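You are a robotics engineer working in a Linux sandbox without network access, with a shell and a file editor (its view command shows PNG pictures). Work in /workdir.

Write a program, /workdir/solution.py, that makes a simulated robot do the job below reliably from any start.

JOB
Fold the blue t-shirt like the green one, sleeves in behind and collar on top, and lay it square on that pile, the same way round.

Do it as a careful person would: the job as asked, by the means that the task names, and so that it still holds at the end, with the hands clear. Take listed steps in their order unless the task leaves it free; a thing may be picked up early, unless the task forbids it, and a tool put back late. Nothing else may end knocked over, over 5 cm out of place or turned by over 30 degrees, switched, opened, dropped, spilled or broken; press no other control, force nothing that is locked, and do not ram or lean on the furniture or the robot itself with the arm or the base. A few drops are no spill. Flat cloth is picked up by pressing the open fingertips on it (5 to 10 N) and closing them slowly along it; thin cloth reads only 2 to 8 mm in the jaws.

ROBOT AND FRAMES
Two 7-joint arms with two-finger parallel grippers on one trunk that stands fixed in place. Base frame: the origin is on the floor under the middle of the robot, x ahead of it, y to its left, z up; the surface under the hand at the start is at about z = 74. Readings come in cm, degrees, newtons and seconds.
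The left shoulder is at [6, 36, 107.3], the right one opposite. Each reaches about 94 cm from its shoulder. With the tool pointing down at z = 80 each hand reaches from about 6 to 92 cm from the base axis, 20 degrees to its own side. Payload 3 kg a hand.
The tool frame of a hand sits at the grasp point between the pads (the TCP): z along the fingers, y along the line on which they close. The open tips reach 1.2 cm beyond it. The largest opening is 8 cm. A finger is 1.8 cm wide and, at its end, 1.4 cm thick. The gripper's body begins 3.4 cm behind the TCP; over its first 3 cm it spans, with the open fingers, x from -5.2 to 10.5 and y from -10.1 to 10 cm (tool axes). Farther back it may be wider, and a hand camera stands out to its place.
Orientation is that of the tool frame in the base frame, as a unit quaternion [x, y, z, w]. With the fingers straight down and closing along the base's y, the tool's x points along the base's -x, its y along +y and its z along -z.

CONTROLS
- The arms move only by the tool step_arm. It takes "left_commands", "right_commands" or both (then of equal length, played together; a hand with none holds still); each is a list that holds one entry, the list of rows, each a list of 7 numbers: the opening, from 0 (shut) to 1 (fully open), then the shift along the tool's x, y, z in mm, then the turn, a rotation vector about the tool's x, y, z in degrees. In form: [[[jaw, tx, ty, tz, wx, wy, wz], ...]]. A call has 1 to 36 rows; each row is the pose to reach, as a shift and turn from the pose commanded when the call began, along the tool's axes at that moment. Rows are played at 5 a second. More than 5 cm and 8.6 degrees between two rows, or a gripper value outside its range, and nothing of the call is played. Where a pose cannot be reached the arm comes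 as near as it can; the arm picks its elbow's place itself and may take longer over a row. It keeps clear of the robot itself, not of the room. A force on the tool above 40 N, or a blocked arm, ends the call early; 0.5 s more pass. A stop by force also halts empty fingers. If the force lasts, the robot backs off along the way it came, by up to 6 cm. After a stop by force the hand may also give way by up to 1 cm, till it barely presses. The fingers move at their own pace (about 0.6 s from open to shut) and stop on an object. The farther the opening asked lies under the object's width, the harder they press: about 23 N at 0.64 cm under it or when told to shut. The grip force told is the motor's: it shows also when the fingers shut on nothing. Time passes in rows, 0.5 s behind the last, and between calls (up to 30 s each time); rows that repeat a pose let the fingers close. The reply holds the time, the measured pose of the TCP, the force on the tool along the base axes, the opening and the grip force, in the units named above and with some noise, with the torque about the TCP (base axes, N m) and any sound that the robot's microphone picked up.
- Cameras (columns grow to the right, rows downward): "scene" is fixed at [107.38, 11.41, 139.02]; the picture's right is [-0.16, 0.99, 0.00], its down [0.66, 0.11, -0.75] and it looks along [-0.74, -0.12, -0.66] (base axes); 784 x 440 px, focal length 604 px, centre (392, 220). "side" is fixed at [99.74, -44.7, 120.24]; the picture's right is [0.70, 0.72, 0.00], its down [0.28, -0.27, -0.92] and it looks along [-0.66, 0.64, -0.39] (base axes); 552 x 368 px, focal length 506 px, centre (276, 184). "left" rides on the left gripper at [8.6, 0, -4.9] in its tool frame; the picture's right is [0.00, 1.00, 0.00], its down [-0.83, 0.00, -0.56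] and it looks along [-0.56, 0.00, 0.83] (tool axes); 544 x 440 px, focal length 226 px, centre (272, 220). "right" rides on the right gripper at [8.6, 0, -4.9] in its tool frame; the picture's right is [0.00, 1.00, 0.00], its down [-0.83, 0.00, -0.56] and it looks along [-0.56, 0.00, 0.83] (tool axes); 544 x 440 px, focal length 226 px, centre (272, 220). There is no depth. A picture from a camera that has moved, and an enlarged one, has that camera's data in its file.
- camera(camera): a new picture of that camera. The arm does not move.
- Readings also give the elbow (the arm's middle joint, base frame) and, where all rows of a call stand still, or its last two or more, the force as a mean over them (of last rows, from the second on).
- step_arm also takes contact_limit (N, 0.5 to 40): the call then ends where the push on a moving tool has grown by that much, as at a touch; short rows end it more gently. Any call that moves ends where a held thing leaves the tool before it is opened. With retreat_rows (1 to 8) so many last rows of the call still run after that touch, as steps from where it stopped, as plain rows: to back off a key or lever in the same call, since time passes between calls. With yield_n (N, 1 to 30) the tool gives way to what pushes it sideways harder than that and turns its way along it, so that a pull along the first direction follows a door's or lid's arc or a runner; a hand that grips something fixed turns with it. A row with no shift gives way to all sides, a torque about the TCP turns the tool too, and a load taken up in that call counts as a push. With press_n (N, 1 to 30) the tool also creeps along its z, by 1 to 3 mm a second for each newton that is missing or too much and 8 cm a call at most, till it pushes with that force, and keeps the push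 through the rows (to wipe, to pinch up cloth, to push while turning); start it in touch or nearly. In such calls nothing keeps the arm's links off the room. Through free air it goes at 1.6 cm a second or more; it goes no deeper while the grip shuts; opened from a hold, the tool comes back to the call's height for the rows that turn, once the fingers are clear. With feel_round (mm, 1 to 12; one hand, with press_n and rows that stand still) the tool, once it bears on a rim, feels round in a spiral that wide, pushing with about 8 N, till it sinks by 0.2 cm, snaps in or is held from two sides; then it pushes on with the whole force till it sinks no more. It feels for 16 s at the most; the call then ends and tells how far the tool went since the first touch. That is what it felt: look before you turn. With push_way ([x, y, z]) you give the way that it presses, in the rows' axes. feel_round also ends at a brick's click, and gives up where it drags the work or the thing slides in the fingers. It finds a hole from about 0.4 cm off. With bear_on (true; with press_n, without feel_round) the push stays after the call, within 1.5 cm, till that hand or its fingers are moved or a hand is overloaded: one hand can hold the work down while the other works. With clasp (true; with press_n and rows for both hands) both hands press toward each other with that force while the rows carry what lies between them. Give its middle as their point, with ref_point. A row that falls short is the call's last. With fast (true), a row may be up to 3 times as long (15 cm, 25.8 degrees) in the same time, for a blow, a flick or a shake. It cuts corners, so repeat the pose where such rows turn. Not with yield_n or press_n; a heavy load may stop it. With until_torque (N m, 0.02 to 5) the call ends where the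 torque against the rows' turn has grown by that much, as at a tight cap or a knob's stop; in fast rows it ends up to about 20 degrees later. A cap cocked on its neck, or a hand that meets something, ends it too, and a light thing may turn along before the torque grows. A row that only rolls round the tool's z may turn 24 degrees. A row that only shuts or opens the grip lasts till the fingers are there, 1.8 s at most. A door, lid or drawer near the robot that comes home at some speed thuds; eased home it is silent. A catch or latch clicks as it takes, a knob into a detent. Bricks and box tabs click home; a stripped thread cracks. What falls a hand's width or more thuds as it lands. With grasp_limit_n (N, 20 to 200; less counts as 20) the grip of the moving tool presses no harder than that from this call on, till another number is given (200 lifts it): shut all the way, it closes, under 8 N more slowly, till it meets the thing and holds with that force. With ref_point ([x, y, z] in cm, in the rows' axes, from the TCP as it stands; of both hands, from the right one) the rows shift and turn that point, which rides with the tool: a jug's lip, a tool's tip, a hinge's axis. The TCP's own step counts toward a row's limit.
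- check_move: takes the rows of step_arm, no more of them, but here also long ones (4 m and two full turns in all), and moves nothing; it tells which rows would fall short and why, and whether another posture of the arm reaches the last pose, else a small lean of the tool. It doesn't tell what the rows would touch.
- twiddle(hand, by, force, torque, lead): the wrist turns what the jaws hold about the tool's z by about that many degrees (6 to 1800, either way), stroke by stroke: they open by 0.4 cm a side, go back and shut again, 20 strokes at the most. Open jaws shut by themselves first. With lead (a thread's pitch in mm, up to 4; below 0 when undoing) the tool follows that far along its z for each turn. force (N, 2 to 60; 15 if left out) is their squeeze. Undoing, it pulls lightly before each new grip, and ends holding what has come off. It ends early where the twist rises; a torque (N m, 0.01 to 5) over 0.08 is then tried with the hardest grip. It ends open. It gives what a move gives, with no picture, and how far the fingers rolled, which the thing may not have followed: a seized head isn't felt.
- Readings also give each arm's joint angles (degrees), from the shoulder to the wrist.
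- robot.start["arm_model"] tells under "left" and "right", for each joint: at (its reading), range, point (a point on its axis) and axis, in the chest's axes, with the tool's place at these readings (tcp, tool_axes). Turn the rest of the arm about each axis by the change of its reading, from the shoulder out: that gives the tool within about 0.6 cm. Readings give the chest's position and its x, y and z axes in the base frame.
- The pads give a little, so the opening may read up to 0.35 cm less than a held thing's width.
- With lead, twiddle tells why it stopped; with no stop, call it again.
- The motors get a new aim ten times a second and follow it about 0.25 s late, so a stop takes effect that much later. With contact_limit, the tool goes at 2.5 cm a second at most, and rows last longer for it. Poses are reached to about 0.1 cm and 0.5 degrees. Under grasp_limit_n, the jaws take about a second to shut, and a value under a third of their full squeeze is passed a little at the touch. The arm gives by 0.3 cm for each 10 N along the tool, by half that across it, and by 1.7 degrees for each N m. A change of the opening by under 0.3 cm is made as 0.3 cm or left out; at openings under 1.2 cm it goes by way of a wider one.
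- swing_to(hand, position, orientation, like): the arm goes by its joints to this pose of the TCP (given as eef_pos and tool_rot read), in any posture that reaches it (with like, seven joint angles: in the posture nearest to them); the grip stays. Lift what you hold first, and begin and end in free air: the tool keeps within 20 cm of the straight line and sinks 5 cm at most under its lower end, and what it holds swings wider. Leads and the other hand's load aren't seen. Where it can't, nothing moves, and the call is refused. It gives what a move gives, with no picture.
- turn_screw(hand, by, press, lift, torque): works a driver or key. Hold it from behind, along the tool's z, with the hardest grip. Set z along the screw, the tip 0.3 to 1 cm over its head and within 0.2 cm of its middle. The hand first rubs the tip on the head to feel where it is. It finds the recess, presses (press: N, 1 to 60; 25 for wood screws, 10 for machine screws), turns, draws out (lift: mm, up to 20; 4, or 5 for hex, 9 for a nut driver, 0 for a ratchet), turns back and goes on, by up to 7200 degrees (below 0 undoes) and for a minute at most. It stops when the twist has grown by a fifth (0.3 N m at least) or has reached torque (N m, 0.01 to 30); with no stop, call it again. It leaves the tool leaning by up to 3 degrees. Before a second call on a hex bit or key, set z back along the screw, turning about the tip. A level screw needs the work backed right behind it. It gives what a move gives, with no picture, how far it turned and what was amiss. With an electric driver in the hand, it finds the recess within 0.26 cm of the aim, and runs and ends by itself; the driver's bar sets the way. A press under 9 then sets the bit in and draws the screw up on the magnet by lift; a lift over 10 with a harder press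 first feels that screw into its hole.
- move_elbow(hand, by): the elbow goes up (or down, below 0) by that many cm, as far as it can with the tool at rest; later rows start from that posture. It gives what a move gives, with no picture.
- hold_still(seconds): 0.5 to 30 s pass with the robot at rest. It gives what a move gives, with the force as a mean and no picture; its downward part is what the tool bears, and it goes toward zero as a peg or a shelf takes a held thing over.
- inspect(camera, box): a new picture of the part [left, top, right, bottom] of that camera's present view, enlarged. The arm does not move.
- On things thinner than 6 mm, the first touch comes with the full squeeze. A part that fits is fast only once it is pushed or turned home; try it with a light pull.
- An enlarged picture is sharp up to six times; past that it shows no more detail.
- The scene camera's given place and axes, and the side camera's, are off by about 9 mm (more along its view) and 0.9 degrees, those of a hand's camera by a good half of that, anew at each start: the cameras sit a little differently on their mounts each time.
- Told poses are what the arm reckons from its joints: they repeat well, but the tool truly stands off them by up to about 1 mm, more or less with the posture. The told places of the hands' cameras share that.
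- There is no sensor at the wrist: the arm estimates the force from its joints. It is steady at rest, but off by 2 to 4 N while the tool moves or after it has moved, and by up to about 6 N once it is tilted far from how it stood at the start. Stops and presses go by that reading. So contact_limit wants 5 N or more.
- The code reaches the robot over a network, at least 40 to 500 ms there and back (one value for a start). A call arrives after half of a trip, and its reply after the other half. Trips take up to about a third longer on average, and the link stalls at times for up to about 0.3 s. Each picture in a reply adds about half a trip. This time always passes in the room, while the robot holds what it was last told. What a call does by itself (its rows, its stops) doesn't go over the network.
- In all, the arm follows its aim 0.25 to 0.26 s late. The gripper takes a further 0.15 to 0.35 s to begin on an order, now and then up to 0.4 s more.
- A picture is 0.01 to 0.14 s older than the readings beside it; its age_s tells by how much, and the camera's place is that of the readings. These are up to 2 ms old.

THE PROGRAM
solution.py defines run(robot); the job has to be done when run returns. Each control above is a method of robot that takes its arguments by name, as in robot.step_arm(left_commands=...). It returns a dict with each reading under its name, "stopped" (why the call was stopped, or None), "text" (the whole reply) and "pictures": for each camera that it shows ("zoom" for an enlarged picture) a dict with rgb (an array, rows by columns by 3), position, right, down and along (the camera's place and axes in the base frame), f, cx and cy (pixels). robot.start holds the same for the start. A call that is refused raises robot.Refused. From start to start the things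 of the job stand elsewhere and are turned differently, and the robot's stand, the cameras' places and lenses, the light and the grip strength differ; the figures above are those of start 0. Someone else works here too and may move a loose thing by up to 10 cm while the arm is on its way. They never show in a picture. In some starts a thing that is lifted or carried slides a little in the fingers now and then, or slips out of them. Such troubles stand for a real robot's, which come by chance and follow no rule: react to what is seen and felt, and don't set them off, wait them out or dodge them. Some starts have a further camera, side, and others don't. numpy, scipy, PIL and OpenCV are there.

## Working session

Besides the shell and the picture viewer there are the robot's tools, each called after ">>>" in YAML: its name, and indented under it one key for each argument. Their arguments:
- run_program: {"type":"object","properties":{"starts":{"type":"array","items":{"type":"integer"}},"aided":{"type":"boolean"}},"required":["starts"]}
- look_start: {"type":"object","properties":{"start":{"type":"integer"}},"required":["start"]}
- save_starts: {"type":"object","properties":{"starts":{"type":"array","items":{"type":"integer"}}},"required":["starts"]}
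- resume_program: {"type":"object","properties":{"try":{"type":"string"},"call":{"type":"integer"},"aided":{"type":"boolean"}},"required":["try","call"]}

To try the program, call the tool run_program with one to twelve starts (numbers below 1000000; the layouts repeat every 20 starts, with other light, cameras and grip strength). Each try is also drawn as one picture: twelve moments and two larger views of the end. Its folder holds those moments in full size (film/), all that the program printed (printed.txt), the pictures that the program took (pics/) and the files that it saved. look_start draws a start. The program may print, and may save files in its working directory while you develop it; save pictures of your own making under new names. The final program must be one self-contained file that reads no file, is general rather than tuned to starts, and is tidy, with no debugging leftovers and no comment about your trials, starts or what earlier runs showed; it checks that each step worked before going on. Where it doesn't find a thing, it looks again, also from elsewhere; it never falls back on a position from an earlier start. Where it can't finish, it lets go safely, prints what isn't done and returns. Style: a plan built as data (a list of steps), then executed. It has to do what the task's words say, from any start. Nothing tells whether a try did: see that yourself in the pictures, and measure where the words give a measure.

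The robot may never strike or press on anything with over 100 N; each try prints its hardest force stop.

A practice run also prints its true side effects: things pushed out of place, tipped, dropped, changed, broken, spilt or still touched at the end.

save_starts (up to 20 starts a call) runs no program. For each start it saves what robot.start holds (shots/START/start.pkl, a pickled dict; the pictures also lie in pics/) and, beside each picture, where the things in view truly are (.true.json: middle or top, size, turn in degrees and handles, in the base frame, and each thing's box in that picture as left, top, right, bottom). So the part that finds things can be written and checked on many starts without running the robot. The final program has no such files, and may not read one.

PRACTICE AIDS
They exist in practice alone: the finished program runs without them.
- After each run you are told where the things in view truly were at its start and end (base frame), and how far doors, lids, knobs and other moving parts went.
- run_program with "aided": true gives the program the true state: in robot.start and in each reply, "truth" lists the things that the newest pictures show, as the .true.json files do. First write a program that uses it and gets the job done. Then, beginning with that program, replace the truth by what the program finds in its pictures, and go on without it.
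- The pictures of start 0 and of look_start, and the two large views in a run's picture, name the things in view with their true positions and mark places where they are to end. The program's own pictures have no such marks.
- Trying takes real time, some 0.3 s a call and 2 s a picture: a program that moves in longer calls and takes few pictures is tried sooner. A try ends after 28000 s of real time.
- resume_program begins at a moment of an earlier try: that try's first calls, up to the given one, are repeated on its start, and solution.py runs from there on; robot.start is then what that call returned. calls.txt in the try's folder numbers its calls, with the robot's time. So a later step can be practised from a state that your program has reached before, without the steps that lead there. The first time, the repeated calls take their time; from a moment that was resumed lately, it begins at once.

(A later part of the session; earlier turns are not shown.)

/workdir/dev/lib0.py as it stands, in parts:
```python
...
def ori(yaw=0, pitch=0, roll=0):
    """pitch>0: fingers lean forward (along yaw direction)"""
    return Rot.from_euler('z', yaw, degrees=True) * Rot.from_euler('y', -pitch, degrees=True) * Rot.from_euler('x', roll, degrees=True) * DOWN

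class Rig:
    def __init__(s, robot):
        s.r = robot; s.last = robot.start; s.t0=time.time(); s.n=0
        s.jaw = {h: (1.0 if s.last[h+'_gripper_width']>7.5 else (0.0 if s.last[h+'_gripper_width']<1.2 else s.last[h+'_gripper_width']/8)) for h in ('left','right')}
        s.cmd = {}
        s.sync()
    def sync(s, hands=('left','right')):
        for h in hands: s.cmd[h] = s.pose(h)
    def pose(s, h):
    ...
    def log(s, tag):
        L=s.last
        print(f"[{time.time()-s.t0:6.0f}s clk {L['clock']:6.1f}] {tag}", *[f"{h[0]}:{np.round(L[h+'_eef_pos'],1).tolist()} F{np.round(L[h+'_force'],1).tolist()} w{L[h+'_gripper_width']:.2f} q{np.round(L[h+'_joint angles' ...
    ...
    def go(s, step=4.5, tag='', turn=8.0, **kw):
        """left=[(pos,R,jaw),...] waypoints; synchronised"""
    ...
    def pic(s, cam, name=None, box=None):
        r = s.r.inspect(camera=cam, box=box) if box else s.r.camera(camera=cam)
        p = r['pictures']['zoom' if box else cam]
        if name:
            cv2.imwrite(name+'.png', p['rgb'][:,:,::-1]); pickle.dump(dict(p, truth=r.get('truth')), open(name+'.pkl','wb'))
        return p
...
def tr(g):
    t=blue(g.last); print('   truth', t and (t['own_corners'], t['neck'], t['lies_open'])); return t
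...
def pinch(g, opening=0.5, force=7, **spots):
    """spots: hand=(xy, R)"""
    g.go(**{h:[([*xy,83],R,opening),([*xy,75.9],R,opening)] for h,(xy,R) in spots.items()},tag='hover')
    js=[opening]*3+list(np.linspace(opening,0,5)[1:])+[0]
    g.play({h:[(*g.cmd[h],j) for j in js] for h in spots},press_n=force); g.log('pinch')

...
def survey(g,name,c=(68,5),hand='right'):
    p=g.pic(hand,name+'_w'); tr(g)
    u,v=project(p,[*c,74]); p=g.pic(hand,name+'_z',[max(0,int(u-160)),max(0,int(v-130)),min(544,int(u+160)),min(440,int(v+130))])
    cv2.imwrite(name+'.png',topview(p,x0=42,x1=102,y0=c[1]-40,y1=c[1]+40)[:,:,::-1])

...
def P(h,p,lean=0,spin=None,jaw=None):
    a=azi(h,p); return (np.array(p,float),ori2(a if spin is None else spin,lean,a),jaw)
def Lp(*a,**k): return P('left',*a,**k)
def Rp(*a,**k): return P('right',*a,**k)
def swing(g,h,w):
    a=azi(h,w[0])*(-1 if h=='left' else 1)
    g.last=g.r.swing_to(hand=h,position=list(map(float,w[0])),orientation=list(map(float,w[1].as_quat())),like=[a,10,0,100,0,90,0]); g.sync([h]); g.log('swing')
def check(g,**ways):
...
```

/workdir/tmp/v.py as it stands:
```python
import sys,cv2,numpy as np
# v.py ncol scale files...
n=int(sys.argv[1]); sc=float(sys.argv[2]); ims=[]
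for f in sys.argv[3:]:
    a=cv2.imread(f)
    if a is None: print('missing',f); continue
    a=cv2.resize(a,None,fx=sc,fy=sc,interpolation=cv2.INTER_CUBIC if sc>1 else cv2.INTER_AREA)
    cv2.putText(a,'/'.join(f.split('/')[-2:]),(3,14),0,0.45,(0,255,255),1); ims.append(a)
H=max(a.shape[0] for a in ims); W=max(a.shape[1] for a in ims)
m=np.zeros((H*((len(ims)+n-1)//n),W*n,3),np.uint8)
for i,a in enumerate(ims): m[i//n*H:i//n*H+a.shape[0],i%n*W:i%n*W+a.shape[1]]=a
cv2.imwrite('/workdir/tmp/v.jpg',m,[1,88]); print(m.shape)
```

>>> run_program:
  starts: [0,1,2,3]

```text
start 0: the program ran to its end; ended at 68 s after 148 calls; force stops 0; side effects: none; picture: runs/011_start0/film.png
truly, at the start (base frame, cm): blue t-shirt middle [68.2, 2.8, 76.6], its own corners (two of the hem, then the upper outer ends) [[70.1, 2.5, 74.1], [65.6, 7.4, 74.1], [62.8, 10.6, 74.5], [76.1, -3.2, 74.1]], the middle of its top edge [66.0, 14.0, 74.1], 24% lying open; folded green t-shirt middle [67.4, -37.0, 77.1], turned -96.0 degrees; folded grey t-shirt middle [68.4, -37.3, 75.0], turned -99.0 degrees
truly, at the end (base frame, cm): blue t-shirt middle [68.2, 2.8, 76.6], its own corners (two of the hem, then the upper outer ends) [[70.1, 2.5, 74.1], [65.6, 7.4, 74.1], [62.8, 10.6, 74.5], [76.1, -3.2, 74.1]], the middle of its top edge [66.0, 14.0, 74.1], 24% lying open; folded green t-shirt middle [67.4, -37.0, 77.1], turned -96.0 degrees; folded grey t-shirt middle [68.4, -37.3, 75.0], turned -99.0 degrees; wooden peg middle [90.0, -27.5, 74.8], turned -10.0 degrees
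3,0.0]w8.01q[-23,30,37,97,-24,51,14] r:[48.0,-15.0,100.1]F[-1.5,0.6,1.2]w8.01q[24,-8,3,139,0,49,26] 
dict_keys(['stopped', 'text', 'every row is in reach', 'pictures']) every row is in reach
left 53 0 82.8 ['v:ok', 'p20:ok', 'r20:ok', 'h20:ok', 'x:ok', 'x20:ok']
left 53 5 84.9 ['v:ok', 'p20:ok', 'r20:ok', 'h20:ok', 'x:ok', 'x20:ok']
left 53 10 86.7 ['v:ok', 'p20:ok', 'r20:ok', 'h20:ok', 'x:ok', 'x20:ok']
left 53 15 88.2 ['v:ok', 'p20:ok', 'r20:ok', 'h20:ok', 'x:ok', 'x20:ok']
left 53 20 89.3 ['v:ok', 'p20:ok', 'r20:ok', 'h20:ok', 'x:ok', 'x20:ok']
left 53 25 90.1 ['v:MEET', 'p20:ok', 'r20:ok', 'h20:ok', 'x:MEET', 'x20:ok']
left 58 0 82.8 ['v:MEET', 'p20:ok', 'r20:ok', 'h20:ok', 'x:ok', 'x20:MEET']
left 58 5 84.9 ['v:MEET', 'p20:ok', 'r20:ok', 'h20:ok', 'x:ok', 'x20:ok']
left 58 10 86.7 ['v:MEET', 'p20:ok', 'r20:ok', 'h20:ok', 'x:ok', 'x20:MEET']
left 58 15 88.2 ['v:MEET', 'p20:ok', 'r20:ok', 'h20:ok', 'x:MEET', 'x20:ok']
left 58 20 89.3 ['v:ok', 'p20:ok', 'r20:ok', 'h20:ok', 'x:MEET', 'x20:ok']
left 58 25 90.1 ['v:MEET', 'p20:ok', 'r20:ok', 'h20:ok', 'x:MEET', 'x20:ok']
[    59s clk   35.5] swing l:[48.0,15.0,100.0]F[0.8,0.3,1.3]w8.01q[24,-8,2,139,1,49,26] r:[48.0,-15.0,100.0]F[-0.2,-0.2,1.0]w8.01q[24,-8,3,139,0,49,26] 
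[    60s clk   38.0] swing l:[48.0,15.0,100.0]F[1.5,0.1,0.4]w8.01q[24,-8,2,139,1,49,26] r:[75.0,-25.0,100.0]F[-1.7,1.8,-0.8]w8.01q[-23,30,37,97,-23,50,14] 
right 53 0 82.8 ['v:ok', 'p20:ok', 'r20:ok', 'h20:ok', 'x:MEET', 'x20:ok']
right 53 5 84.9 ['v:ok', 'p20:ok', 'r20:ok', 'h20:ok', 'x:ok', 'x20:ok']
right 53 10 86.7 ['v:ok', 'p20:ok', 'r20:ok', 'h20:ok', 'x:ok', 'x20:ok']
right 53 15 88.2 ['v:MEET', 'p20:ok', 'r20:ok', 'h20:ok', 'x:MEET', 'x20:ok']
right 53 20 89.3 ['v:MEET', 'p20:ok', 'r20:ok', 'h20:ok', 'x:MEET', 'x20:ok']
right 53 25 90.1 ['v:MEET', 'p20:ok', 'r20:ok', 'h20:ok', 'x:MEET', 'x20:ok']
right 58 0 82.8 ['v:MEET', 'p20:ok', 'r20:ok', 'h20:ok', 'x:MEET', 'x20:MEET']
right 58 5 84.9 ['v:MEET', 'p20:ok', 'r20:ok', 'h20:ok', 'x:MEET', 'x20:MEET']
right 58 10 86.7 ['v:MEET', 'p20:ok', 'r20:ok', 'h20:ok', 'x:MEET', 'x20:MEET']
right 58 15 88.2 ['v:MEET', 'p20:ok', 'r20:ok', 'h20:ok', 'x:MEET', 'x20:MEET']
right 58 20 89.3 ['v:MEET', 'p20:ok', 'r20:ok', 'h20:ok', 'x:ok', 'x20:ok']
right 58 25 90.1 ['v:MEET', 'p20:ok', 'r20:ok', 'h20:ok', 'x:MEET', 'x20:ok']
every row is in reach
[   132s clk   38.0] end l:[48.0,15.0,100.0]F[1.5,0.1,0.4]w8.01q[24,-8,2,139,1,49,26] r:[75.0,-25.0,100.0]F[-1.7,1.8,-0.8]w8.01q[-23,30,37,97,-23,50,14]

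start 1: the program ran to its end; ended at 20 s after 148 calls; force stops 0; side effects: none; picture: runs/011_start1/film.png
truly, at the start (base frame, cm): blue t-shirt middle [68.4, 0.3, 76.6], its own corners (two of the hem, then the upper outer ends) [[70.2, -0.2, 74.1], [66.5, 5.3, 74.1], [64.1, 8.8, 74.5], [75.5, -6.6, 74.1]], the middle of its top edge [67.6, 11.8, 74.1], 24% lying open; folded green t-shirt middle [69.9, -35.4, 77.1], turned -66.0 degrees; folded grey t-shirt middle [70.6, -34.7, 75.0], turned -68.0 degrees; wooden peg middle [90.0, -27.5, 74.8], turned -10.0 degrees; tub middle [85.0, 45.5, 76.5], turned -90.0 degrees
truly, at the end (base frame, cm): blue t-shirt middle [68.4, 0.3, 76.6], its own corners (two of the hem, then the upper outer ends) [[70.2, -0.2, 74.1], [66.5, 5.3, 74.1], [64.1, 8.8, 74.5], [75.5, -6.6, 74.1]], the middle of its top edge [67.6, 11.8, 74.1], 24% lying open; folded green t-shirt middle [69.9, -35.4, 77.1], turned -66.0 degrees; folded grey t-shirt middle [70.6, -34.7, 75.0], turned -68.0 degrees; wooden peg middle [90.0, -27.5, 74.8], turned -10.0 degrees
5,-0.6,0.8]w8.00q[43,31,-40,97,25,51,-14] r:[48.0,-15.0,100.0]F[-2.5,1.3,-0.1]w8.00q[24,-8,3,139,0,49,26] 
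dict_keys(['stopped', 'text', 'every row is in reach', 'pictures']) every row is in reach
left 53 0 82.8 ['v:ok', 'p20:ok', 'r20:ok', 'h20:ok', 'x:MEET', 'x20:ok']
left 53 5 84.9 ['v:ok', 'p20:ok', 'r20:ok', 'h20:ok', 'x:ok', 'x20:ok']
left 53 10 86.7 ['v:ok', 'p20:ok', 'r20:ok', 'h20:ok', 'x:ok', 'x20:ok']
left 53 15 88.2 ['v:ok', 'p20:ok', 'r20:ok', 'h20:ok', 'x:ok', 'x20:ok']
left 53 20 89.3 ['v:ok', 'p20:ok', 'r20:ok', 'h20:ok', 'x:ok', 'x20:ok']
left 53 25 90.1 ['v:MEET', 'p20:ok', 'r20:ok', 'h20:ok', 'x:MEET', 'x20:ok']
left 58 0 82.8 ['v:MEET', 'p20:ok', 'r20:ok', 'h20:ok', 'x:ok', 'x20:ok']
left 58 5 84.9 ['v:ok', 'p20:ok', 'r20:ok', 'h20:ok', 'x:ok', 'x20:ok']
left 58 10 86.7 ['v:ok', 'p20:ok', 'r20:ok', 'h20:ok', 'x:ok', 'x20:MEET']
left 58 15 88.2 ['v:ok', 'p20:ok', 'r20:ok', 'h20:ok', 'x:ok', 'x20:ok']
left 58 20 89.3 ['v:MEET', 'p20:ok', 'r20:ok', 'h20:ok', 'x:ok', 'x20:ok']
left 58 25 90.1 ['v:MEET', 'p20:ok', 'r20:ok', 'h20:ok', 'x:MEET', 'x20:ok']
[    54s clk   12.0] swing l:[48.0,15.0,100.0]F[0.4,-1.8,0.6]w8.00q[25,-8,2,139,0,49,27] r:[48.0,-15.0,100.0]F[-0.7,1.1,0.7]w8.00q[24,-8,3,139,0,49,26] 
[    56s clk   14.1] swing l:[48.0,15.0,100.0]F[0.2,-1.7,0.4]w8.00q[25,-8,2,139,0,49,26] r:[75.0,-25.0,100.0]F[-4.0,1.3,1.3]w8.00q[-23,30,38,96,-23,51,14] 
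right 53 0 82.8 ['v:ok', 'p20:ok', 'r20:ok', 'h20:ok', 'x:MEET', 'x20:ok']
right 53 5 84.9 ['v:ok', 'p20:ok', 'r20:ok', 'h20:ok', 'x:ok', 'x20:ok']
right 53 10 86.7 ['v:ok', 'p20:ok', 'r20:ok', 'h20:ok', 'x:ok', 'x20:ok']
right 53 15 88.2 ['v:MEET', 'p20:ok', 'r20:ok', 'h20:ok', 'x:MEET', 'x20:ok']
right 53 20 89.3 ['v:MEET', 'p20:ok', 'r20:ok', 'h20:ok', 'x:MEET', 'x20:ok']
right 53 25 90.1 ['v:MEET', 'p20:ok', 'r20:ok', 'h20:ok', 'x:MEET', 'x20:ok']
right 58 0 82.8 ['v:MEET', 'p20:ok', 'r20:ok', 'h20:ok', 'x:MEET', 'x20:MEET']
right 58 5 84.9 ['v:MEET', 'p20:ok', 'r20:ok', 'h20:ok', 'x:MEET', 'x20:MEET']
right 58 10 86.7 ['v:MEET', 'p20:ok', 'r20:ok', 'h20:ok', 'x:MEET', 'x20:MEET']
right 58 15 88.2 ['v:MEET', 'p20:ok', 'r20:ok', 'h20:ok', 'x:MEET', 'x20:MEET']
right 58 20 89.3 ['v:MEET', 'p20:ok', 'r20:ok', 'h20:ok', 'x:MEET', 'x20:ok']
right 58 25 90.1 ['v:MEET', 'p20:ok', 'r20:ok', 'h20:ok', 'x:MEET', 'x20:ok']
every row is in reach
[   105s clk   14.1] end l:[48.0,15.0,100.0]F[0.2,-1.7,0.4]w8.00q[25,-8,2,139,0,49,26] r:[75.0,-25.0,100.0]F[-4.0,1.3,1.3]w8.00q[-23,30,38,96,-23,51,14]

start 2: the program ran to its end; ended at 47 s after 148 calls; force stops 0; side effects: none; picture: runs/011_start2/film.png
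truly, at the start (base frame, cm): blue t-shirt middle [71.2, 4.6, 76.6], its own corners (two of the hem, then the upper outer ends) [[72.9, 3.8, 74.1], [69.9, 9.8, 74.1], [68.0, 13.5, 74.5], [77.3, -3.2, 74.1]], the middle of its top edge [71.9, 16.0, 74.1], 24% lying open; folded green t-shirt middle [69.6, -34.8, 77.1], turned -87.0 degrees; folded grey t-shirt middle [70.7, -34.2, 75.0], turned -90.0 degrees; wooden peg middle [90.0, -32.5, 74.8], turned -10.0 degrees; tub middle [85.0, 40.5, 76.5], turned -90.0 degrees
truly, at the end (base frame, cm): blue t-shirt middle [71.2, 4.6, 76.6], its own corners (two of the hem, then the upper outer ends) [[72.9, 3.8, 74.1], [69.9, 9.8, 74.1], [68.0, 13.5, 74.5], [77.3, -3.2, 74.1]], the middle of its top edge [71.9, 16.0, 74.1], 24% lying open; folded green t-shirt middle [69.6, -34.8, 77.1], turned -87.0 degrees; folded grey t-shirt middle [70.7, -34.2, 75.0], turned -90.0 degrees; wooden peg middle [90.0, -32.5, 74.8], turned -10.0 degrees
q[-22,30,37,97,-23,50,14] r:[48.0,-15.0,100.0]F[-0.9,-0.5,1.0]w8.00q[24,-8,3,139,0,49,26] 
dict_keys(['stopped', 'text', 'every row is in reach', 'pictures']) every row is in reach
left 53 0 82.8 ['v:ok', 'p20:ok', 'r20:ok', 'h20:ok', 'x:ok', 'x20:ok']
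left 53 5 84.9 ['v:ok', 'p20:ok', 'r20:ok', 'h20:ok', 'x:ok', 'x20:ok']
left 53 10 86.7 ['v:ok', 'p20:ok', 'r20:ok', 'h20:ok', 'x:ok', 'x20:ok']
left 53 15 88.2 ['v:ok', 'p20:ok', 'r20:ok', 'h20:ok', 'x:ok', 'x20:ok']
left 53 20 89.3 ['v:ok', 'p20:ok', 'r20:ok', 'h20:ok', 'x:ok', 'x20:ok']
left 53 25 90.1 ['v:MEET', 'p20:ok', 'r20:ok', 'h20:ok', 'x:MEET', 'x20:ok']
left 58 0 82.8 ['v:MEET', 'p20:ok', 'r20:ok', 'h20:ok', 'x:MEET', 'x20:MEET']
left 58 5 84.9 ['v:MEET', 'p20:ok', 'r20:ok', 'h20:ok', 'x:ok', 'x20:MEET']
left 58 10 86.7 ['v:MEET', 'p20:ok', 'r20:ok', 'h20:ok', 'x:MEET', 'x20:MEET']
left 58 15 88.2 ['v:MEET', 'p20:ok', 'r20:ok', 'h20:ok', 'x:MEET', 'x20:MEET']
left 58 20 89.3 ['v:ok', 'p20:ok', 'r20:ok', 'h20:ok', 'x:MEET', 'x20:ok']
left 58 25 90.1 ['v:MEET', 'p20:ok', 'r20:ok', 'h20:ok', 'x:MEET', 'x20:ok']
[    54s clk   25.1] swing l:[47.9,15.0,100.0]F[2.3,-2.5,-1.4]w8.00q[24,-8,2,139,0,49,26] r:[48.0,-15.0,100.0]F[-1.7,-0.4,0.5]w8.00q[24,-8,3,139,0,49,26] 
[    56s clk   27.4] swing l:[48.0,15.0,100.0]F[2.8,-1.7,1.0]w8.00q[24,-8,2,139,0,49,26] r:[75.0,-25.0,100.0]F[-0.7,2.0,-0.5]w8.00q[-22,30,37,96,-23,51,14] 
right 53 0 82.8 ['v:ok', 'p20:ok', 'r20:ok', 'h20:ok', 'x:MEET', 'x20:ok']
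right 53 5 84.9 ['v:ok', 'p20:ok', 'r20:ok', 'h20:ok', 'x:ok', 'x20:ok']
right 53 10 86.7 ['v:ok', 'p20:ok', 'r20:ok', 'h20:ok', 'x:ok', 'x20:ok']
right 53 15 88.2 ['v:ok', 'p20:ok', 'r20:ok', 'h20:ok', 'x:ok', 'x20:ok']
right 53 20 89.3 ['v:MEET', 'p20:ok', 'r20:ok', 'h20:ok', 'x:MEET', 'x20:ok']
right 53 25 90.1 ['v:MEET', 'p20:ok', 'r20:ok', 'h20:ok', 'x:MEET', 'x20:ok']
right 58 0 82.8 ['v:MEET', 'p20:ok', 'r20:ok', 'h20:ok', 'x:MEET', 'x20:MEET']
right 58 5 84.9 ['v:MEET', 'p20:ok', 'r20:ok', 'h20:ok', 'x:MEET', 'x20:MEET']
right 58 10 86.7 ['v:MEET', 'p20:ok', 'r20:ok', 'h20:ok', 'x:MEET', 'x20:MEET']
right 58 15 88.2 ['v:MEET', 'p20:ok', 'r20:ok', 'h20:ok', 'x:MEET', 'x20:MEET']
right 58 20 89.3 ['v:MEET', 'p20:ok', 'r20:ok', 'h20:ok', 'x:ok', 'x20:MEET']
right 58 25 90.1 ['v:MEET', 'p20:ok', 'r20:ok', 'h20:ok', 'x:MEET', 'x20:ok']
every row is in reach
[   116s clk   27.4] end l:[48.0,15.0,100.0]F[2.8,-1.7,1.0]w8.00q[24,-8,2,139,0,49,26] r:[75.0,-25.0,100.0]F[-0.7,2.0,-0.5]w8.00q[-22,30,37,96,-23,51,14]

start 3: the program ran to its end; ended at 27 s after 148 calls; force stops 0; side effects: none; picture: runs/011_start3/film.png
truly, at the start (base frame, cm): blue t-shirt middle [69.4, 1.3, 76.6], its own corners (two of the hem, then the upper outer ends) [[71.2, 0.8, 74.1], [67.5, 6.3, 74.1], [65.1, 9.8, 74.5], [76.4, -5.6, 74.1]], the middle of its top edge [68.7, 12.8, 74.1], 24% lying open; tub middle [90.0, 35.5, 76.5], turned -90.0 degrees; folded green t-shirt middle [73.4, -36.4, 77.1], turned -82.0 degrees; folded grey t-shirt middle [74.6, -35.4, 75.0], turned -85.0 degrees
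truly, at the end (base frame, cm): blue t-shirt middle [69.4, 1.3, 76.6], its own corners (two of the hem, then the upper outer ends) [[71.2, 0.8, 74.1], [67.5, 6.3, 74.1], [65.1, 9.8, 74.5], [76.4, -5.6, 74.1]], the middle of its top edge [68.7, 12.8, 74.1], 24% lying open; folded green t-shirt middle [73.4, -36.4, 77.1], turned -82.0 degrees; folded grey t-shirt middle [74.6, -35.4, 75.0], turned -85.0 degrees; wooden peg middle [95.0, -37.5, 74.8], turned -10.0 degrees
'v:ok', 'p20:ok', 'r20:ok', 'h20:ok', 'x:MEET', 'x20:ok']
left 53 5 84.9 ['v:ok', 'p20:ok', 'r20:ok', 'h20:ok', 'x:ok', 'x20:ok']
left 53 10 86.7 ['v:ok', 'p20:ok', 'r20:ok', 'h20:ok', 'x:ok', 'x20:ok']
left 53 15 88.2 ['v:ok', 'p20:ok', 'r20:ok', 'h20:ok', 'x:ok', 'x20:ok']
left 53 20 89.3 ['v:ok', 'p20:ok', 'r20:ok', 'h20:ok', 'x:ok', 'x20:ok']
left 53 25 90.1 ['v:MEET', 'p20:ok', 'r20:ok', 'h20:ok', 'x:MEET', 'x20:ok']
left 58 0 82.8 ['v:MEET', 'p20:ok', 'r20:ok', 'h20:ok', 'x:ok', 'x20:ok']
left 58 5 84.9 ['v:ok', 'p20:ok', 'r20:ok', 'h20:ok', 'x:ok', 'x20:MEET']
left 58 10 86.7 ['v:ok', 'p20:ok', 'r20:ok', 'h20:ok', 'x:ok', 'x20:MEET']
left 58 15 88.2 ['v:ok', 'p20:ok', 'r20:ok', 'h20:ok', 'x:ok', 'x20:ok']
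left 58 20 89.3 ['v:MEET', 'p20:ok', 'r20:ok', 'h20:ok', 'x:ok', 'x20:ok']
left 58 25 90.1 ['v:MEET', 'p20:ok', 'r20:ok', 'h20:ok', 'x:MEET', 'x20:ok']
[    58s clk   15.5] swing l:[47.9,15.0,100.0]F[-2.2,-0.1,1.3]w7.99q[25,-8,2,139,0,49,27] r:[48.0,-15.0,100.0]F[-0.4,-1.3,1.2]w7.99q[24,-8,3,139,1,49,26] 
[    60s clk   17.5] swing l:[48.0,15.0,100.0]F[-2.3,1.4,1.2]w7.99q[25,-8,2,139,0,49,26] r:[75.0,-25.0,100.0]F[-0.5,-0.7,0.7]w7.99q[42,31,-39,96,25,51,-15] 
right 53 0 82.8 ['v:MEET', 'p20:ok', 'r20:ok', 'h20:ok', 'x:MEET', 'x20:ok']
right 53 5 84.9 ['v:MEET', 'p20:ok', 'r20:ok', 'h20:ok', 'x:MEET', 'x20:ok']
right 53 10 86.7 ['v:MEET', 'p20:MEET', 'r20:ok', 'h20:ok', 'x:MEET', 'x20:MEET']
right 53 15 88.2 ['v:MEET', 'p20:MEET', 'r20:ok', 'h20:ok', 'x:MEET', 'x20:MEET']
right 53 20 89.3 ['v:MEET', 'p20:MEET', 'r20:ok', 'h20:MEET', 'x:MEET', 'x20:MEET']
right 53 25 90.1 ['v:MEET', 'p20:MEET', 'r20:MEET', 'h20:MEET', 'x:MEET', 'x20:MEET']
right 58 0 82.8 ['v:MEET', 'p20:ok', 'r20:MEET', 'h20:MEET', 'x:MEET', 'x20:ok']
right 58 5 84.9 ['v:MEET', 'p20:ok', 'r20:MEET', 'h20:MEET', 'x:MEET', 'x20:MEET']
right 58 10 86.7 ['v:MEET', 'p20:MEET', 'r20:MEET', 'h20:MEET', 'x:MEET', 'x20:MEET']
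right 58 15 88.2 ['v:MEET', 'p20:MEET', 'r20:MEET', 'h20:MEET', 'x:MEET', 'x20:MEET']
right 58 20 89.3 ['v:MEET', 'p20:MEET', 'r20:MEET', 'h20:MEET', 'x:MEET', 'x20:MEET']
right 58 25 90.1 ['v:MEET', 'p20:MEET', 'r20:MEET', 'h20:MEET', 'x:MEET', 'x20:MEET']
left hand would fall short: row 1, 2 (row 1: the arm would meet the other arm; short by 8.8 cm and 19.0 degrees; another posture of the arm reaches the last pose)
[   136s clk   17.5] end l:[48.0,15.0,100.0]F[-2.3,1.4,1.2]w7.99q[25,-8,2,139,0,49,26] r:[75.0,-25.0,100.0]F[-0.5,-0.7,0.7]w7.99q[42,31,-39,96,25,51,-15]
```

```bash
cd /workdir; ls -la --time-style=full-iso runs/; cut -c1-300 runs/011_start0/printed.txt
```

```text
total 60
drwxr-xr-x 15 agent agent 4096 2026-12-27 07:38:57.847730355 +0000 .
drwxr-xr-x  8 agent agent 4096 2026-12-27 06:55:22.767847796 +0000 ..
drwxr-xr-x  4 agent agent 4096 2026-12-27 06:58:28.147839470 +0000 002_start0
drwxr-xr-x  4 agent agent 4096 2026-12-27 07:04:51.163822270 +0000 003_start0
drwxr-xr-x  4 agent agent 4096 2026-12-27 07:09:24.647809988 +0000 004_start0
drwxr-xr-x  4 agent agent 4096 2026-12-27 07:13:36.959798657 +0000 005_start0
drwxr-xr-x  4 agent agent 4096 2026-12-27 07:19:48.115781988 +0000 006_start0
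drwxr-xr-x  4 agent agent 4096 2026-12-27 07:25:58.623765349 +0000 007_start0
drwxr-xr-x  4 agent agent 4096 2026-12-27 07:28:52.551757538 +0000 008_start0
drwxr-xr-x  4 agent agent 4096 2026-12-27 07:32:15.703748415 +0000 009_start0
drwxr-xr-x  4 agent agent 4096 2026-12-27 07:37:26.171734472 +0000 010_start0
drwxr-xr-x  4 agent agent 4096 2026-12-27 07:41:19.995723972 +0000 011_start0
drwxr-xr-x  4 agent agent 4096 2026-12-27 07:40:51.447725254 +0000 011_start1
drwxr-xr-x  4 agent agent 4096 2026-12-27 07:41:03.955724692 +0000 011_start2
drwxr-xr-x  4 agent agent 4096 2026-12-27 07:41:23.047723834 +0000 011_start3
[     1s clk    1.4] swing l:[58.1,24.4,106.1]F[-0.6,1.2,-0.1]w8.01q[5,-2,7,122,0,60,12] r:[48.0,-15.0,100.0]F[-1.6,0.0,0.8]w8.01q[24,-8,3,139,0,49,26] 
[     3s clk    3.4] swing l:[75.0,24.9,100.0]F[-1.8,-1.3,0.0]w8.01q[-23,30,37,97,-24,51,14] r:[48.0,-15.0,100.1]F[-1.5,0.6,1.2]w8.01q[24,-8,3,139,0,49,26] 
dict_keys(['stopped', 'text', 'every row is in reach', 'pictures']) every row is in reach
left 53 0 82.8 ['v:ok', 'p20:ok', 'r20:ok', 'h20:ok', 'x:ok', 'x20:ok']
left 53 5 84.9 ['v:ok', 'p20:ok', 'r20:ok', 'h20:ok', 'x:ok', 'x20:ok']
left 53 10 86.7 ['v:ok', 'p20:ok', 'r20:ok', 'h20:ok', 'x:ok', 'x20:ok']
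left 53 15 88.2 ['v:ok', 'p20:ok', 'r20:ok', 'h20:ok', 'x:ok', 'x20:ok']
left 53 20 89.3 ['v:ok', 'p20:ok', 'r20:ok', 'h20:ok', 'x:ok', 'x20:ok']
left 53 25 90.1 ['v:MEET', 'p20:ok', 'r20:ok', 'h20:ok', 'x:MEET', 'x20:ok']
left 58 0 82.8 ['v:MEET', 'p20:ok', 'r20:ok', 'h20:ok', 'x:ok', 'x20:MEET']
left 58 5 84.9 ['v:MEET', 'p20:ok', 'r20:ok', 'h20:ok', 'x:ok', 'x20:ok']
left 58 10 86.7 ['v:MEET', 'p20:ok', 'r20:ok', 'h20:ok', 'x:ok', 'x20:MEET']
left 58 15 88.2 ['v:MEET', 'p20:ok', 'r20:ok', 'h20:ok', 'x:MEET', 'x20:ok']
left 58 20 89.3 ['v:ok', 'p20:ok', 'r20:ok', 'h20:ok', 'x:MEET', 'x20:ok']
left 58 25 90.1 ['v:MEET', 'p20:ok', 'r20:ok', 'h20:ok', 'x:MEET', 'x20:ok']
[    59s clk   35.5] swing l:[48.0,15.0,100.0]F[0.8,0.3,1.3]w8.01q[24,-8,2,139,1,49,26] r:[48.0,-15.0,100.0]F[-0.2,-0.2,1.0]w8.01q[24,-8,3,139,0,49,26] 
[    60s clk   38.0] swing l:[48.0,15.0,100.0]F[1.5,0.1,0.4]w8.01q[24,-8,2,139,1,49,26] r:[75.0,-25.0,100.0]F[-1.7,1.8,-0.8]w8.01q[-23,30,37,97,-23,50,14] 
right 53 0 82.8 ['v:ok', 'p20:ok', 'r20:ok', 'h20:ok', 'x:MEET', 'x20:ok']
right 53 5 84.9 ['v:ok', 'p20:ok', 'r20:ok', 'h20:ok', 'x:ok', 'x20:ok']
right 53 10 86.7 ['v:ok', 'p20:ok', 'r20:ok', 'h20:ok', 'x:ok', 'x20:ok']
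right 53 15 88.2 ['v:MEET', 'p20:ok', 'r20:ok', 'h20:ok', 'x:MEET', 'x20:ok']
right 53 20 89.3 ['v:MEET', 'p20:ok', 'r20:ok', 'h20:ok', 'x:MEET', 'x20:ok']
right 53 25 90.1 ['v:MEET', 'p20:ok', 'r20:ok', 'h20:ok', 'x:MEET', 'x20:ok']
right 58 0 82.8 ['v:MEET', 'p20:ok', 'r20:ok', 'h20:ok', 'x:MEET', 'x20:MEET']
right 58 5 84.9 ['v:MEET', 'p20:ok', 'r20:ok', 'h20:ok', 'x:MEET', 'x20:MEET']
right 58 10 86.7 ['v:MEET', 'p20:ok', 'r20:ok', 'h20:ok', 'x:MEET', 'x20:MEET']
right 58 15 88.2 ['v:MEET', 'p20:ok', 'r20:ok', 'h20:ok', 'x:MEET', 'x20:MEET']
right 58 20 89.3 ['v:MEET', 'p20:ok', 'r20:ok', 'h20:ok', 'x:ok', 'x20:ok']
right 58 25 90.1 ['v:MEET', 'p20:ok', 'r20:ok', 'h20:ok', 'x:MEET', 'x20:ok']
every row is in reach
[   132s clk   38.0] end l:[48.0,15.0,100.0]F[1.5,0.1,0.4]w8.01q[24,-8,2,139,1,49,26] r:[75.0,-25.0,100.0]F[-1.7,1.8,-0.8]w8.01q[-23,30,37,97,-23,50,14] 
```

```bash
cd /workdir; python3 - <<'E'
s=open('dev/lib0.py').read()
s=s.replace("like=[a,10,0,100,0,90,0]","like=[a-35,25,35,100,-20,60,0]")
s=s.replace("class Rig:","import builtins\n_f=open('log.txt','w')\ndef print(*a,**k): builtins.print(*a,file=_f,flush=True)\nclass Rig:")
open('dev/lib0.py','w').write(s)
E
cat > dev/e8.py <<'E'
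def tuck(g,far,near,xf,xn,yf,s,name):
    # s=+1: left flap
    pinch(g,opening=0.4,**{far:((xf,yf),P(far,(xf,yf),20)[1]),near:((xn,yf),ori(0,20))})
    tr(g)
    H=12
    f=lambda y,z,l:P(far,[xf,y,z],l)
    n=lambda y,z,l:([xn-0.5,y,z],ori(0,l),None)
    g.go(**{far:[f(yf-s*2,80.5,25),f(yf-s*H,75.5+H,45)],near:[n(yf-s*2,80.5,25),n(yf-s*H,75.5+H,35)]},step=3,tag='lift')
    g.pic('side',name+'_side')
    g.go(**{h:[w(yf-s*2,77.5,20),w(yf+s*0.5,76.2,20),(None,None,0.4),w(yf+s*0.5,84,20)] for h,w in ((far,f),(near,n))},step=3,tag='lay')
    g.go(left=[Lp([60,35,105],0)],right=[([62,-5,112],ori(0,-5),1)],tag='away')
    survey(g,name)
def run(robot):
    g=Rig(robot)
    swing(g,'right',Rp([75,-20,100],10)); swing(g,'left',Lp([48,15,100],0,0))
    tuck(g,'right','left',84.5,53,-4.0,-1,'t2')
    pinch(g,opening=0.5,right=((71.0,5.0),ori(90)))
    g.go(right=[([71,5,101],)],step=3,tag='lift')
    g.pic('side','l_side'); g.pic('scene','l_scene'); tr(g)
    c=np.array([69.5,-39.8]); a=np.radians(-24); u=np.array([np.cos(a),np.sin(a)])
    f=c+u*11.4; n=c-u*10
    g.go(right=[([72,0,105],),([*f,104],ori(66)),([*f,104],),([*f,104],),([*f,104],)],step=3,tag='carry')
    g.pic('side','c_side'); tr(g)
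    g.go(right=[([*f,100],),([*n,80.8],),(None,None,0.4),([*n,90],),([60,-35,112],ori(0,-15),1)],step=2.5,tag='lay')
    survey(g,'fin',(68,-35))
    g.log('end')
E
cat dev/lib0.py dev/e8.py > solution.py
```

```text
(no output)
```

>>> resume_program:
  try: "010_start0"
  call: 53
  aided: true

```text
start 0: the program ran to its end; ended at 195 s after 20 calls; force stops 0; side effects: none; picture: runs/012_start0/film.png
truly, at the start (base frame, cm): blue t-shirt middle [68.2, 2.8, 76.6], its own corners (two of the hem, then the upper outer ends) [[70.1, 2.5, 74.1], [65.6, 7.4, 74.1], [62.8, 10.6, 74.5], [76.1, -3.2, 74.1]], the middle of its top edge [66.0, 14.0, 74.1], 24% lying open; folded green t-shirt middle [67.4, -37.0, 77.1], turned -96.0 degrees; folded grey t-shirt middle [68.4, -37.3, 75.0], turned -99.0 degrees
truly, at the end (base frame, cm): blue t-shirt middle [70.9, -40.6, 79.9], its own corners (two of the hem, then the upper outer ends) [[80.5, -34.9, 78.4], [69.4, -44.9, 78.3], [77.7, -50.6, 77.5], [82.7, -36.9, 77.7]], the middle of its top edge [76.4, -46.7, 79.3], 27% lying open; folded green t-shirt middle [69.5, -39.8, 77.1], turned -114.0 degrees; folded grey t-shirt middle [68.6, -37.4, 75.0], turned -100.0 degrees; tub middle [85.0, 45.5, 76.5], turned -90.0 degrees
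```

```bash
cd /workdir; cd runs/012_start0; cat log.txt; python3 /workdir/tmp/v.py 3 0.8  t2_side.png t2.png l_side.png l_scene.png fin.png fin_z.png
```

```text
[     2s clk  143.0] swing l:[60.0,35.0,104.6]F[-0.4,-0.3,-0.7]w3.23q[-38,0,39,122,0,58,0] r:[75.0,-20.0,100.0]F[-1.5,1.2,1.1]w8.01q[-11,30,28,94,-18,50,11] 
[     5s clk  145.9] swing l:[48.0,15.0,100.0]F[0.3,-0.3,-0.4]w3.23q[24,-8,3,139,0,49,26] r:[75.0,-20.0,100.0]F[-0.4,0.3,0.1]w8.01q[-11,30,28,94,-18,50,11] 
[    11s clk  148.6] hover l:[53.0,-4.1,76.0]F[-0.8,0.0,-0.5]w3.23q[47,40,-9,117,-41,11,80] r:[84.5,-3.9,75.9]F[-2.4,1.5,-1.0]w3.20q[13,80,20,44,-26,40,9] 
[    36s clk  152.6] pinch l:[53.4,-4.2,75.6]F[0.3,-1.0,8.4]w0.31q[47,41,-9,116,-41,11,81] r:[84.8,-3.8,75.7]F[-0.6,1.0,6.6]w0.31q[14,82,20,40,-26,41,8] 
   truth ([[49.0, 9.5, 73.2], [50.7, -6.7, 75.0], [79.3, -10.7, 74.1], [81.8, 6.4, 74.1]], [91.6, 6.2, 74.2], 0.68)
[    51s clk  155.7] lift l:[52.5,8.1,87.0]F[-1.0,-0.4,-2.5]w0.31q[85,30,-60,136,-70,-6,107] r:[84.5,7.9,87.0]F[-2.2,2.1,-0.9]w0.29q[19,73,16,51,-32,14,17] 
[    72s clk  159.8] lay l:[52.4,-4.4,83.5]F[-0.6,-1.6,-0.4]w3.20q[46,29,-5,121,-34,18,73] r:[84.4,-4.6,83.5]F[-1.5,1.0,2.1]w3.20q[11,67,19,55,-24,41,9] 
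[    75s clk  163.0] away l:[60.2,35.1,104.5]F[0.2,-1.1,-0.9]w3.20q[6,1,-5,122,0,58,0] r:[62.1,-5.0,111.6]F[-1.6,1.4,0.3]w7.99q[5,20,28,86,-7,80,34] 
   truth ([[49.4, 9.2, 72.4], [50.1, -2.1, 73.9], [82.2, 3.0, 74.1], [81.7, 6.3, 74.1]], [91.2, 5.8, 74.2], 0.57)
[    83s clk  168.1] hover l:[60.2,35.1,104.4]F[1.4,0.0,0.1]w3.20q[6,1,-5,122,0,58,0] r:[70.9,5.0,75.6]F[0.3,2.2,1.3]w4.00q[15,70,29,59,-33,58,-45] 
[   116s clk  176.1] pinch l:[60.2,35.1,104.4]F[1.6,0.5,0.2]w3.20q[6,1,-5,122,0,58,0] r:[71.0,5.0,75.5]F[-1.8,2.0,7.0]w0.83q[16,71,29,59,-33,57,-45] 
[   132s clk  178.8] lift l:[60.2,35.1,104.4]F[1.3,1.1,0.6]w3.20q[6,1,-5,122,0,58,0] r:[71.2,5.0,100.6]F[-1.7,1.2,1.2]w0.41q[15,52,33,55,-26,80,-48] 
   truth ([[67.9, 13.0, 75.5], [62.9, -0.2, 76.9], [71.5, -0.5, 76.4], [71.3, 11.7, 76.5]], [75.1, 2.8, 79.8], 0.17)
[   163s clk  186.0] carry l:[60.2,35.1,104.4]F[-0.3,-0.7,0.9]w3.20q[6,1,-5,122,0,58,0] r:[80.2,-44.4,103.6]F[-2.0,1.5,0.3]w0.41q[-24,43,28,64,-19,78,-64] 
   truth ([[79.9, -35.9, 78.4], [70.0, -45.3, 80.0], [76.7, -49.5, 79.4], [82.9, -38.0, 79.3]], [82.2, -47.8, 82.6], 0.16)
[   198s clk  193.8] lay l:[60.2,35.1,104.4]F[1.0,-0.5,0.4]w3.20q[6,1,-5,122,0,58,0] r:[60.3,-35.0,111.8]F[-0.4,1.1,1.3]w8.01q[-25,8,28,100,-3,88,4] 
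   truth ([[80.5, -34.9, 78.4], [69.4, -44.9, 78.3], [77.7, -50.6, 77.5], [82.7, -36.9, 77.7]], [76.4, -46.7, 79.3], 0.27)
[   201s clk  193.8] end l:[60.2,35.1,104.4]F[1.0,-0.5,0.4]w3.20q[6,1,-5,122,0,58,0] r:[60.3,-35.0,111.8]F[-0.4,1.1,1.3]w8.01q[-25,8,28,100,-3,88,4] 
(768, 1881, 3)
```

View /workdir/tmp/v.jpg

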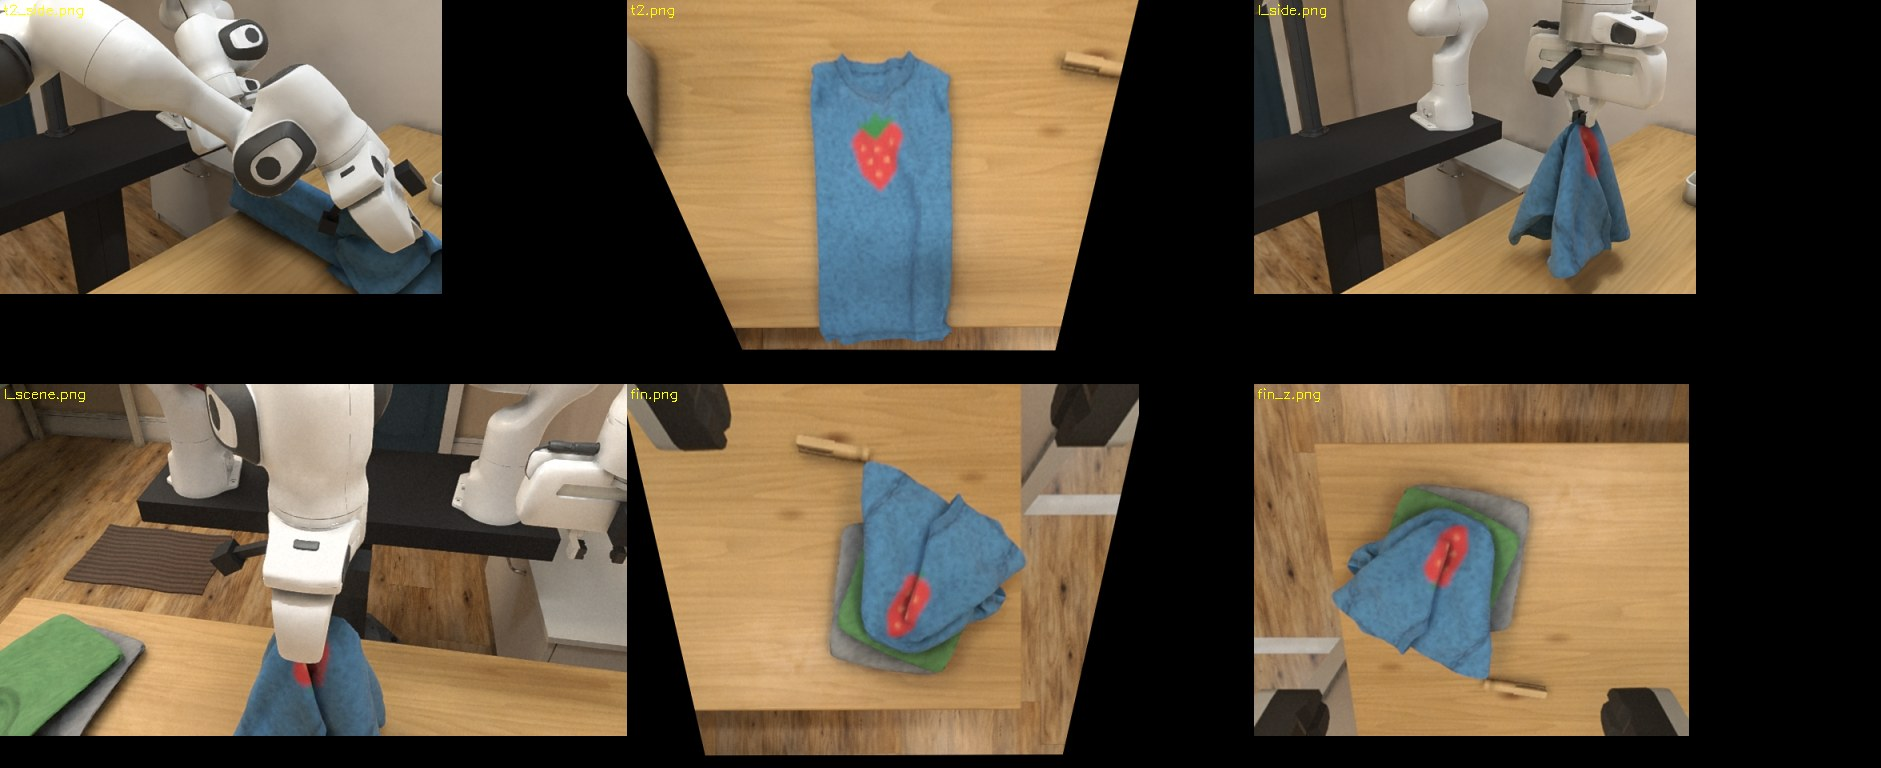

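```bash
cd /workdir; grep -n "" runs/012_start0/calls.txt | sed -n 52,66p; cat > dev/e10.py <<'E'
def run(robot):
    g=Rig(robot)
    yl,yr=13.0,-4.0
    g.go(left=[([68,22,100],ori(-90,10))],right=[([68,-12,100],ori(90,10))],tag='turn')
    pinch(g,opening=0.4,left=((71,yl),ori(-90,15)),right=((71,yr),ori(90,15)))
    w=lambda x,z,j=None:dict(left=([x,yl+0.2,z],None,j),right=([x,yr-0.2,z],None,j))
    def seq(*ws): return {h:[a[h] for a in ws] for h in ('left','right')}
    g.go(**seq(w(71,100),w(79,99),w(79,99),w(79,99)),step=3,tag='lift')
    g.pic('side','l_side'); g.pic('scene','l_scene'); tr(g)
    g.go(**seq(w(79,96),w(60,77.5),w(58,76.5),w(58,76.5,0.4),w(58,86)),step=2.5,tag='lay')
    g.go(left=[Lp([55,35,105],0,-60)],right=[([60,-10,112],ori(45,-5),1)],tag='away')
    survey(g,'pk')
    g.log('end')
E
cat dev/lib0.py dev/e10.py > solution.py
```

```text
52:52 139.8 s camera
53:53 140.4 s inspect
54:54 143.0 s swing_to
55:55 145.9 s swing_to
56:56 148.6 s step_arm
57:57 152.6 s step_arm
58:58 155.7 s step_arm
59:59 156.1 s camera
60:60 159.8 s step_arm
61:61 163.0 s step_arm
62:62 163.4 s camera
63:63 164.1 s inspect
64:64 168.1 s step_arm
65:65 176.1 s step_arm
66:66 178.8 s step_arm
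```

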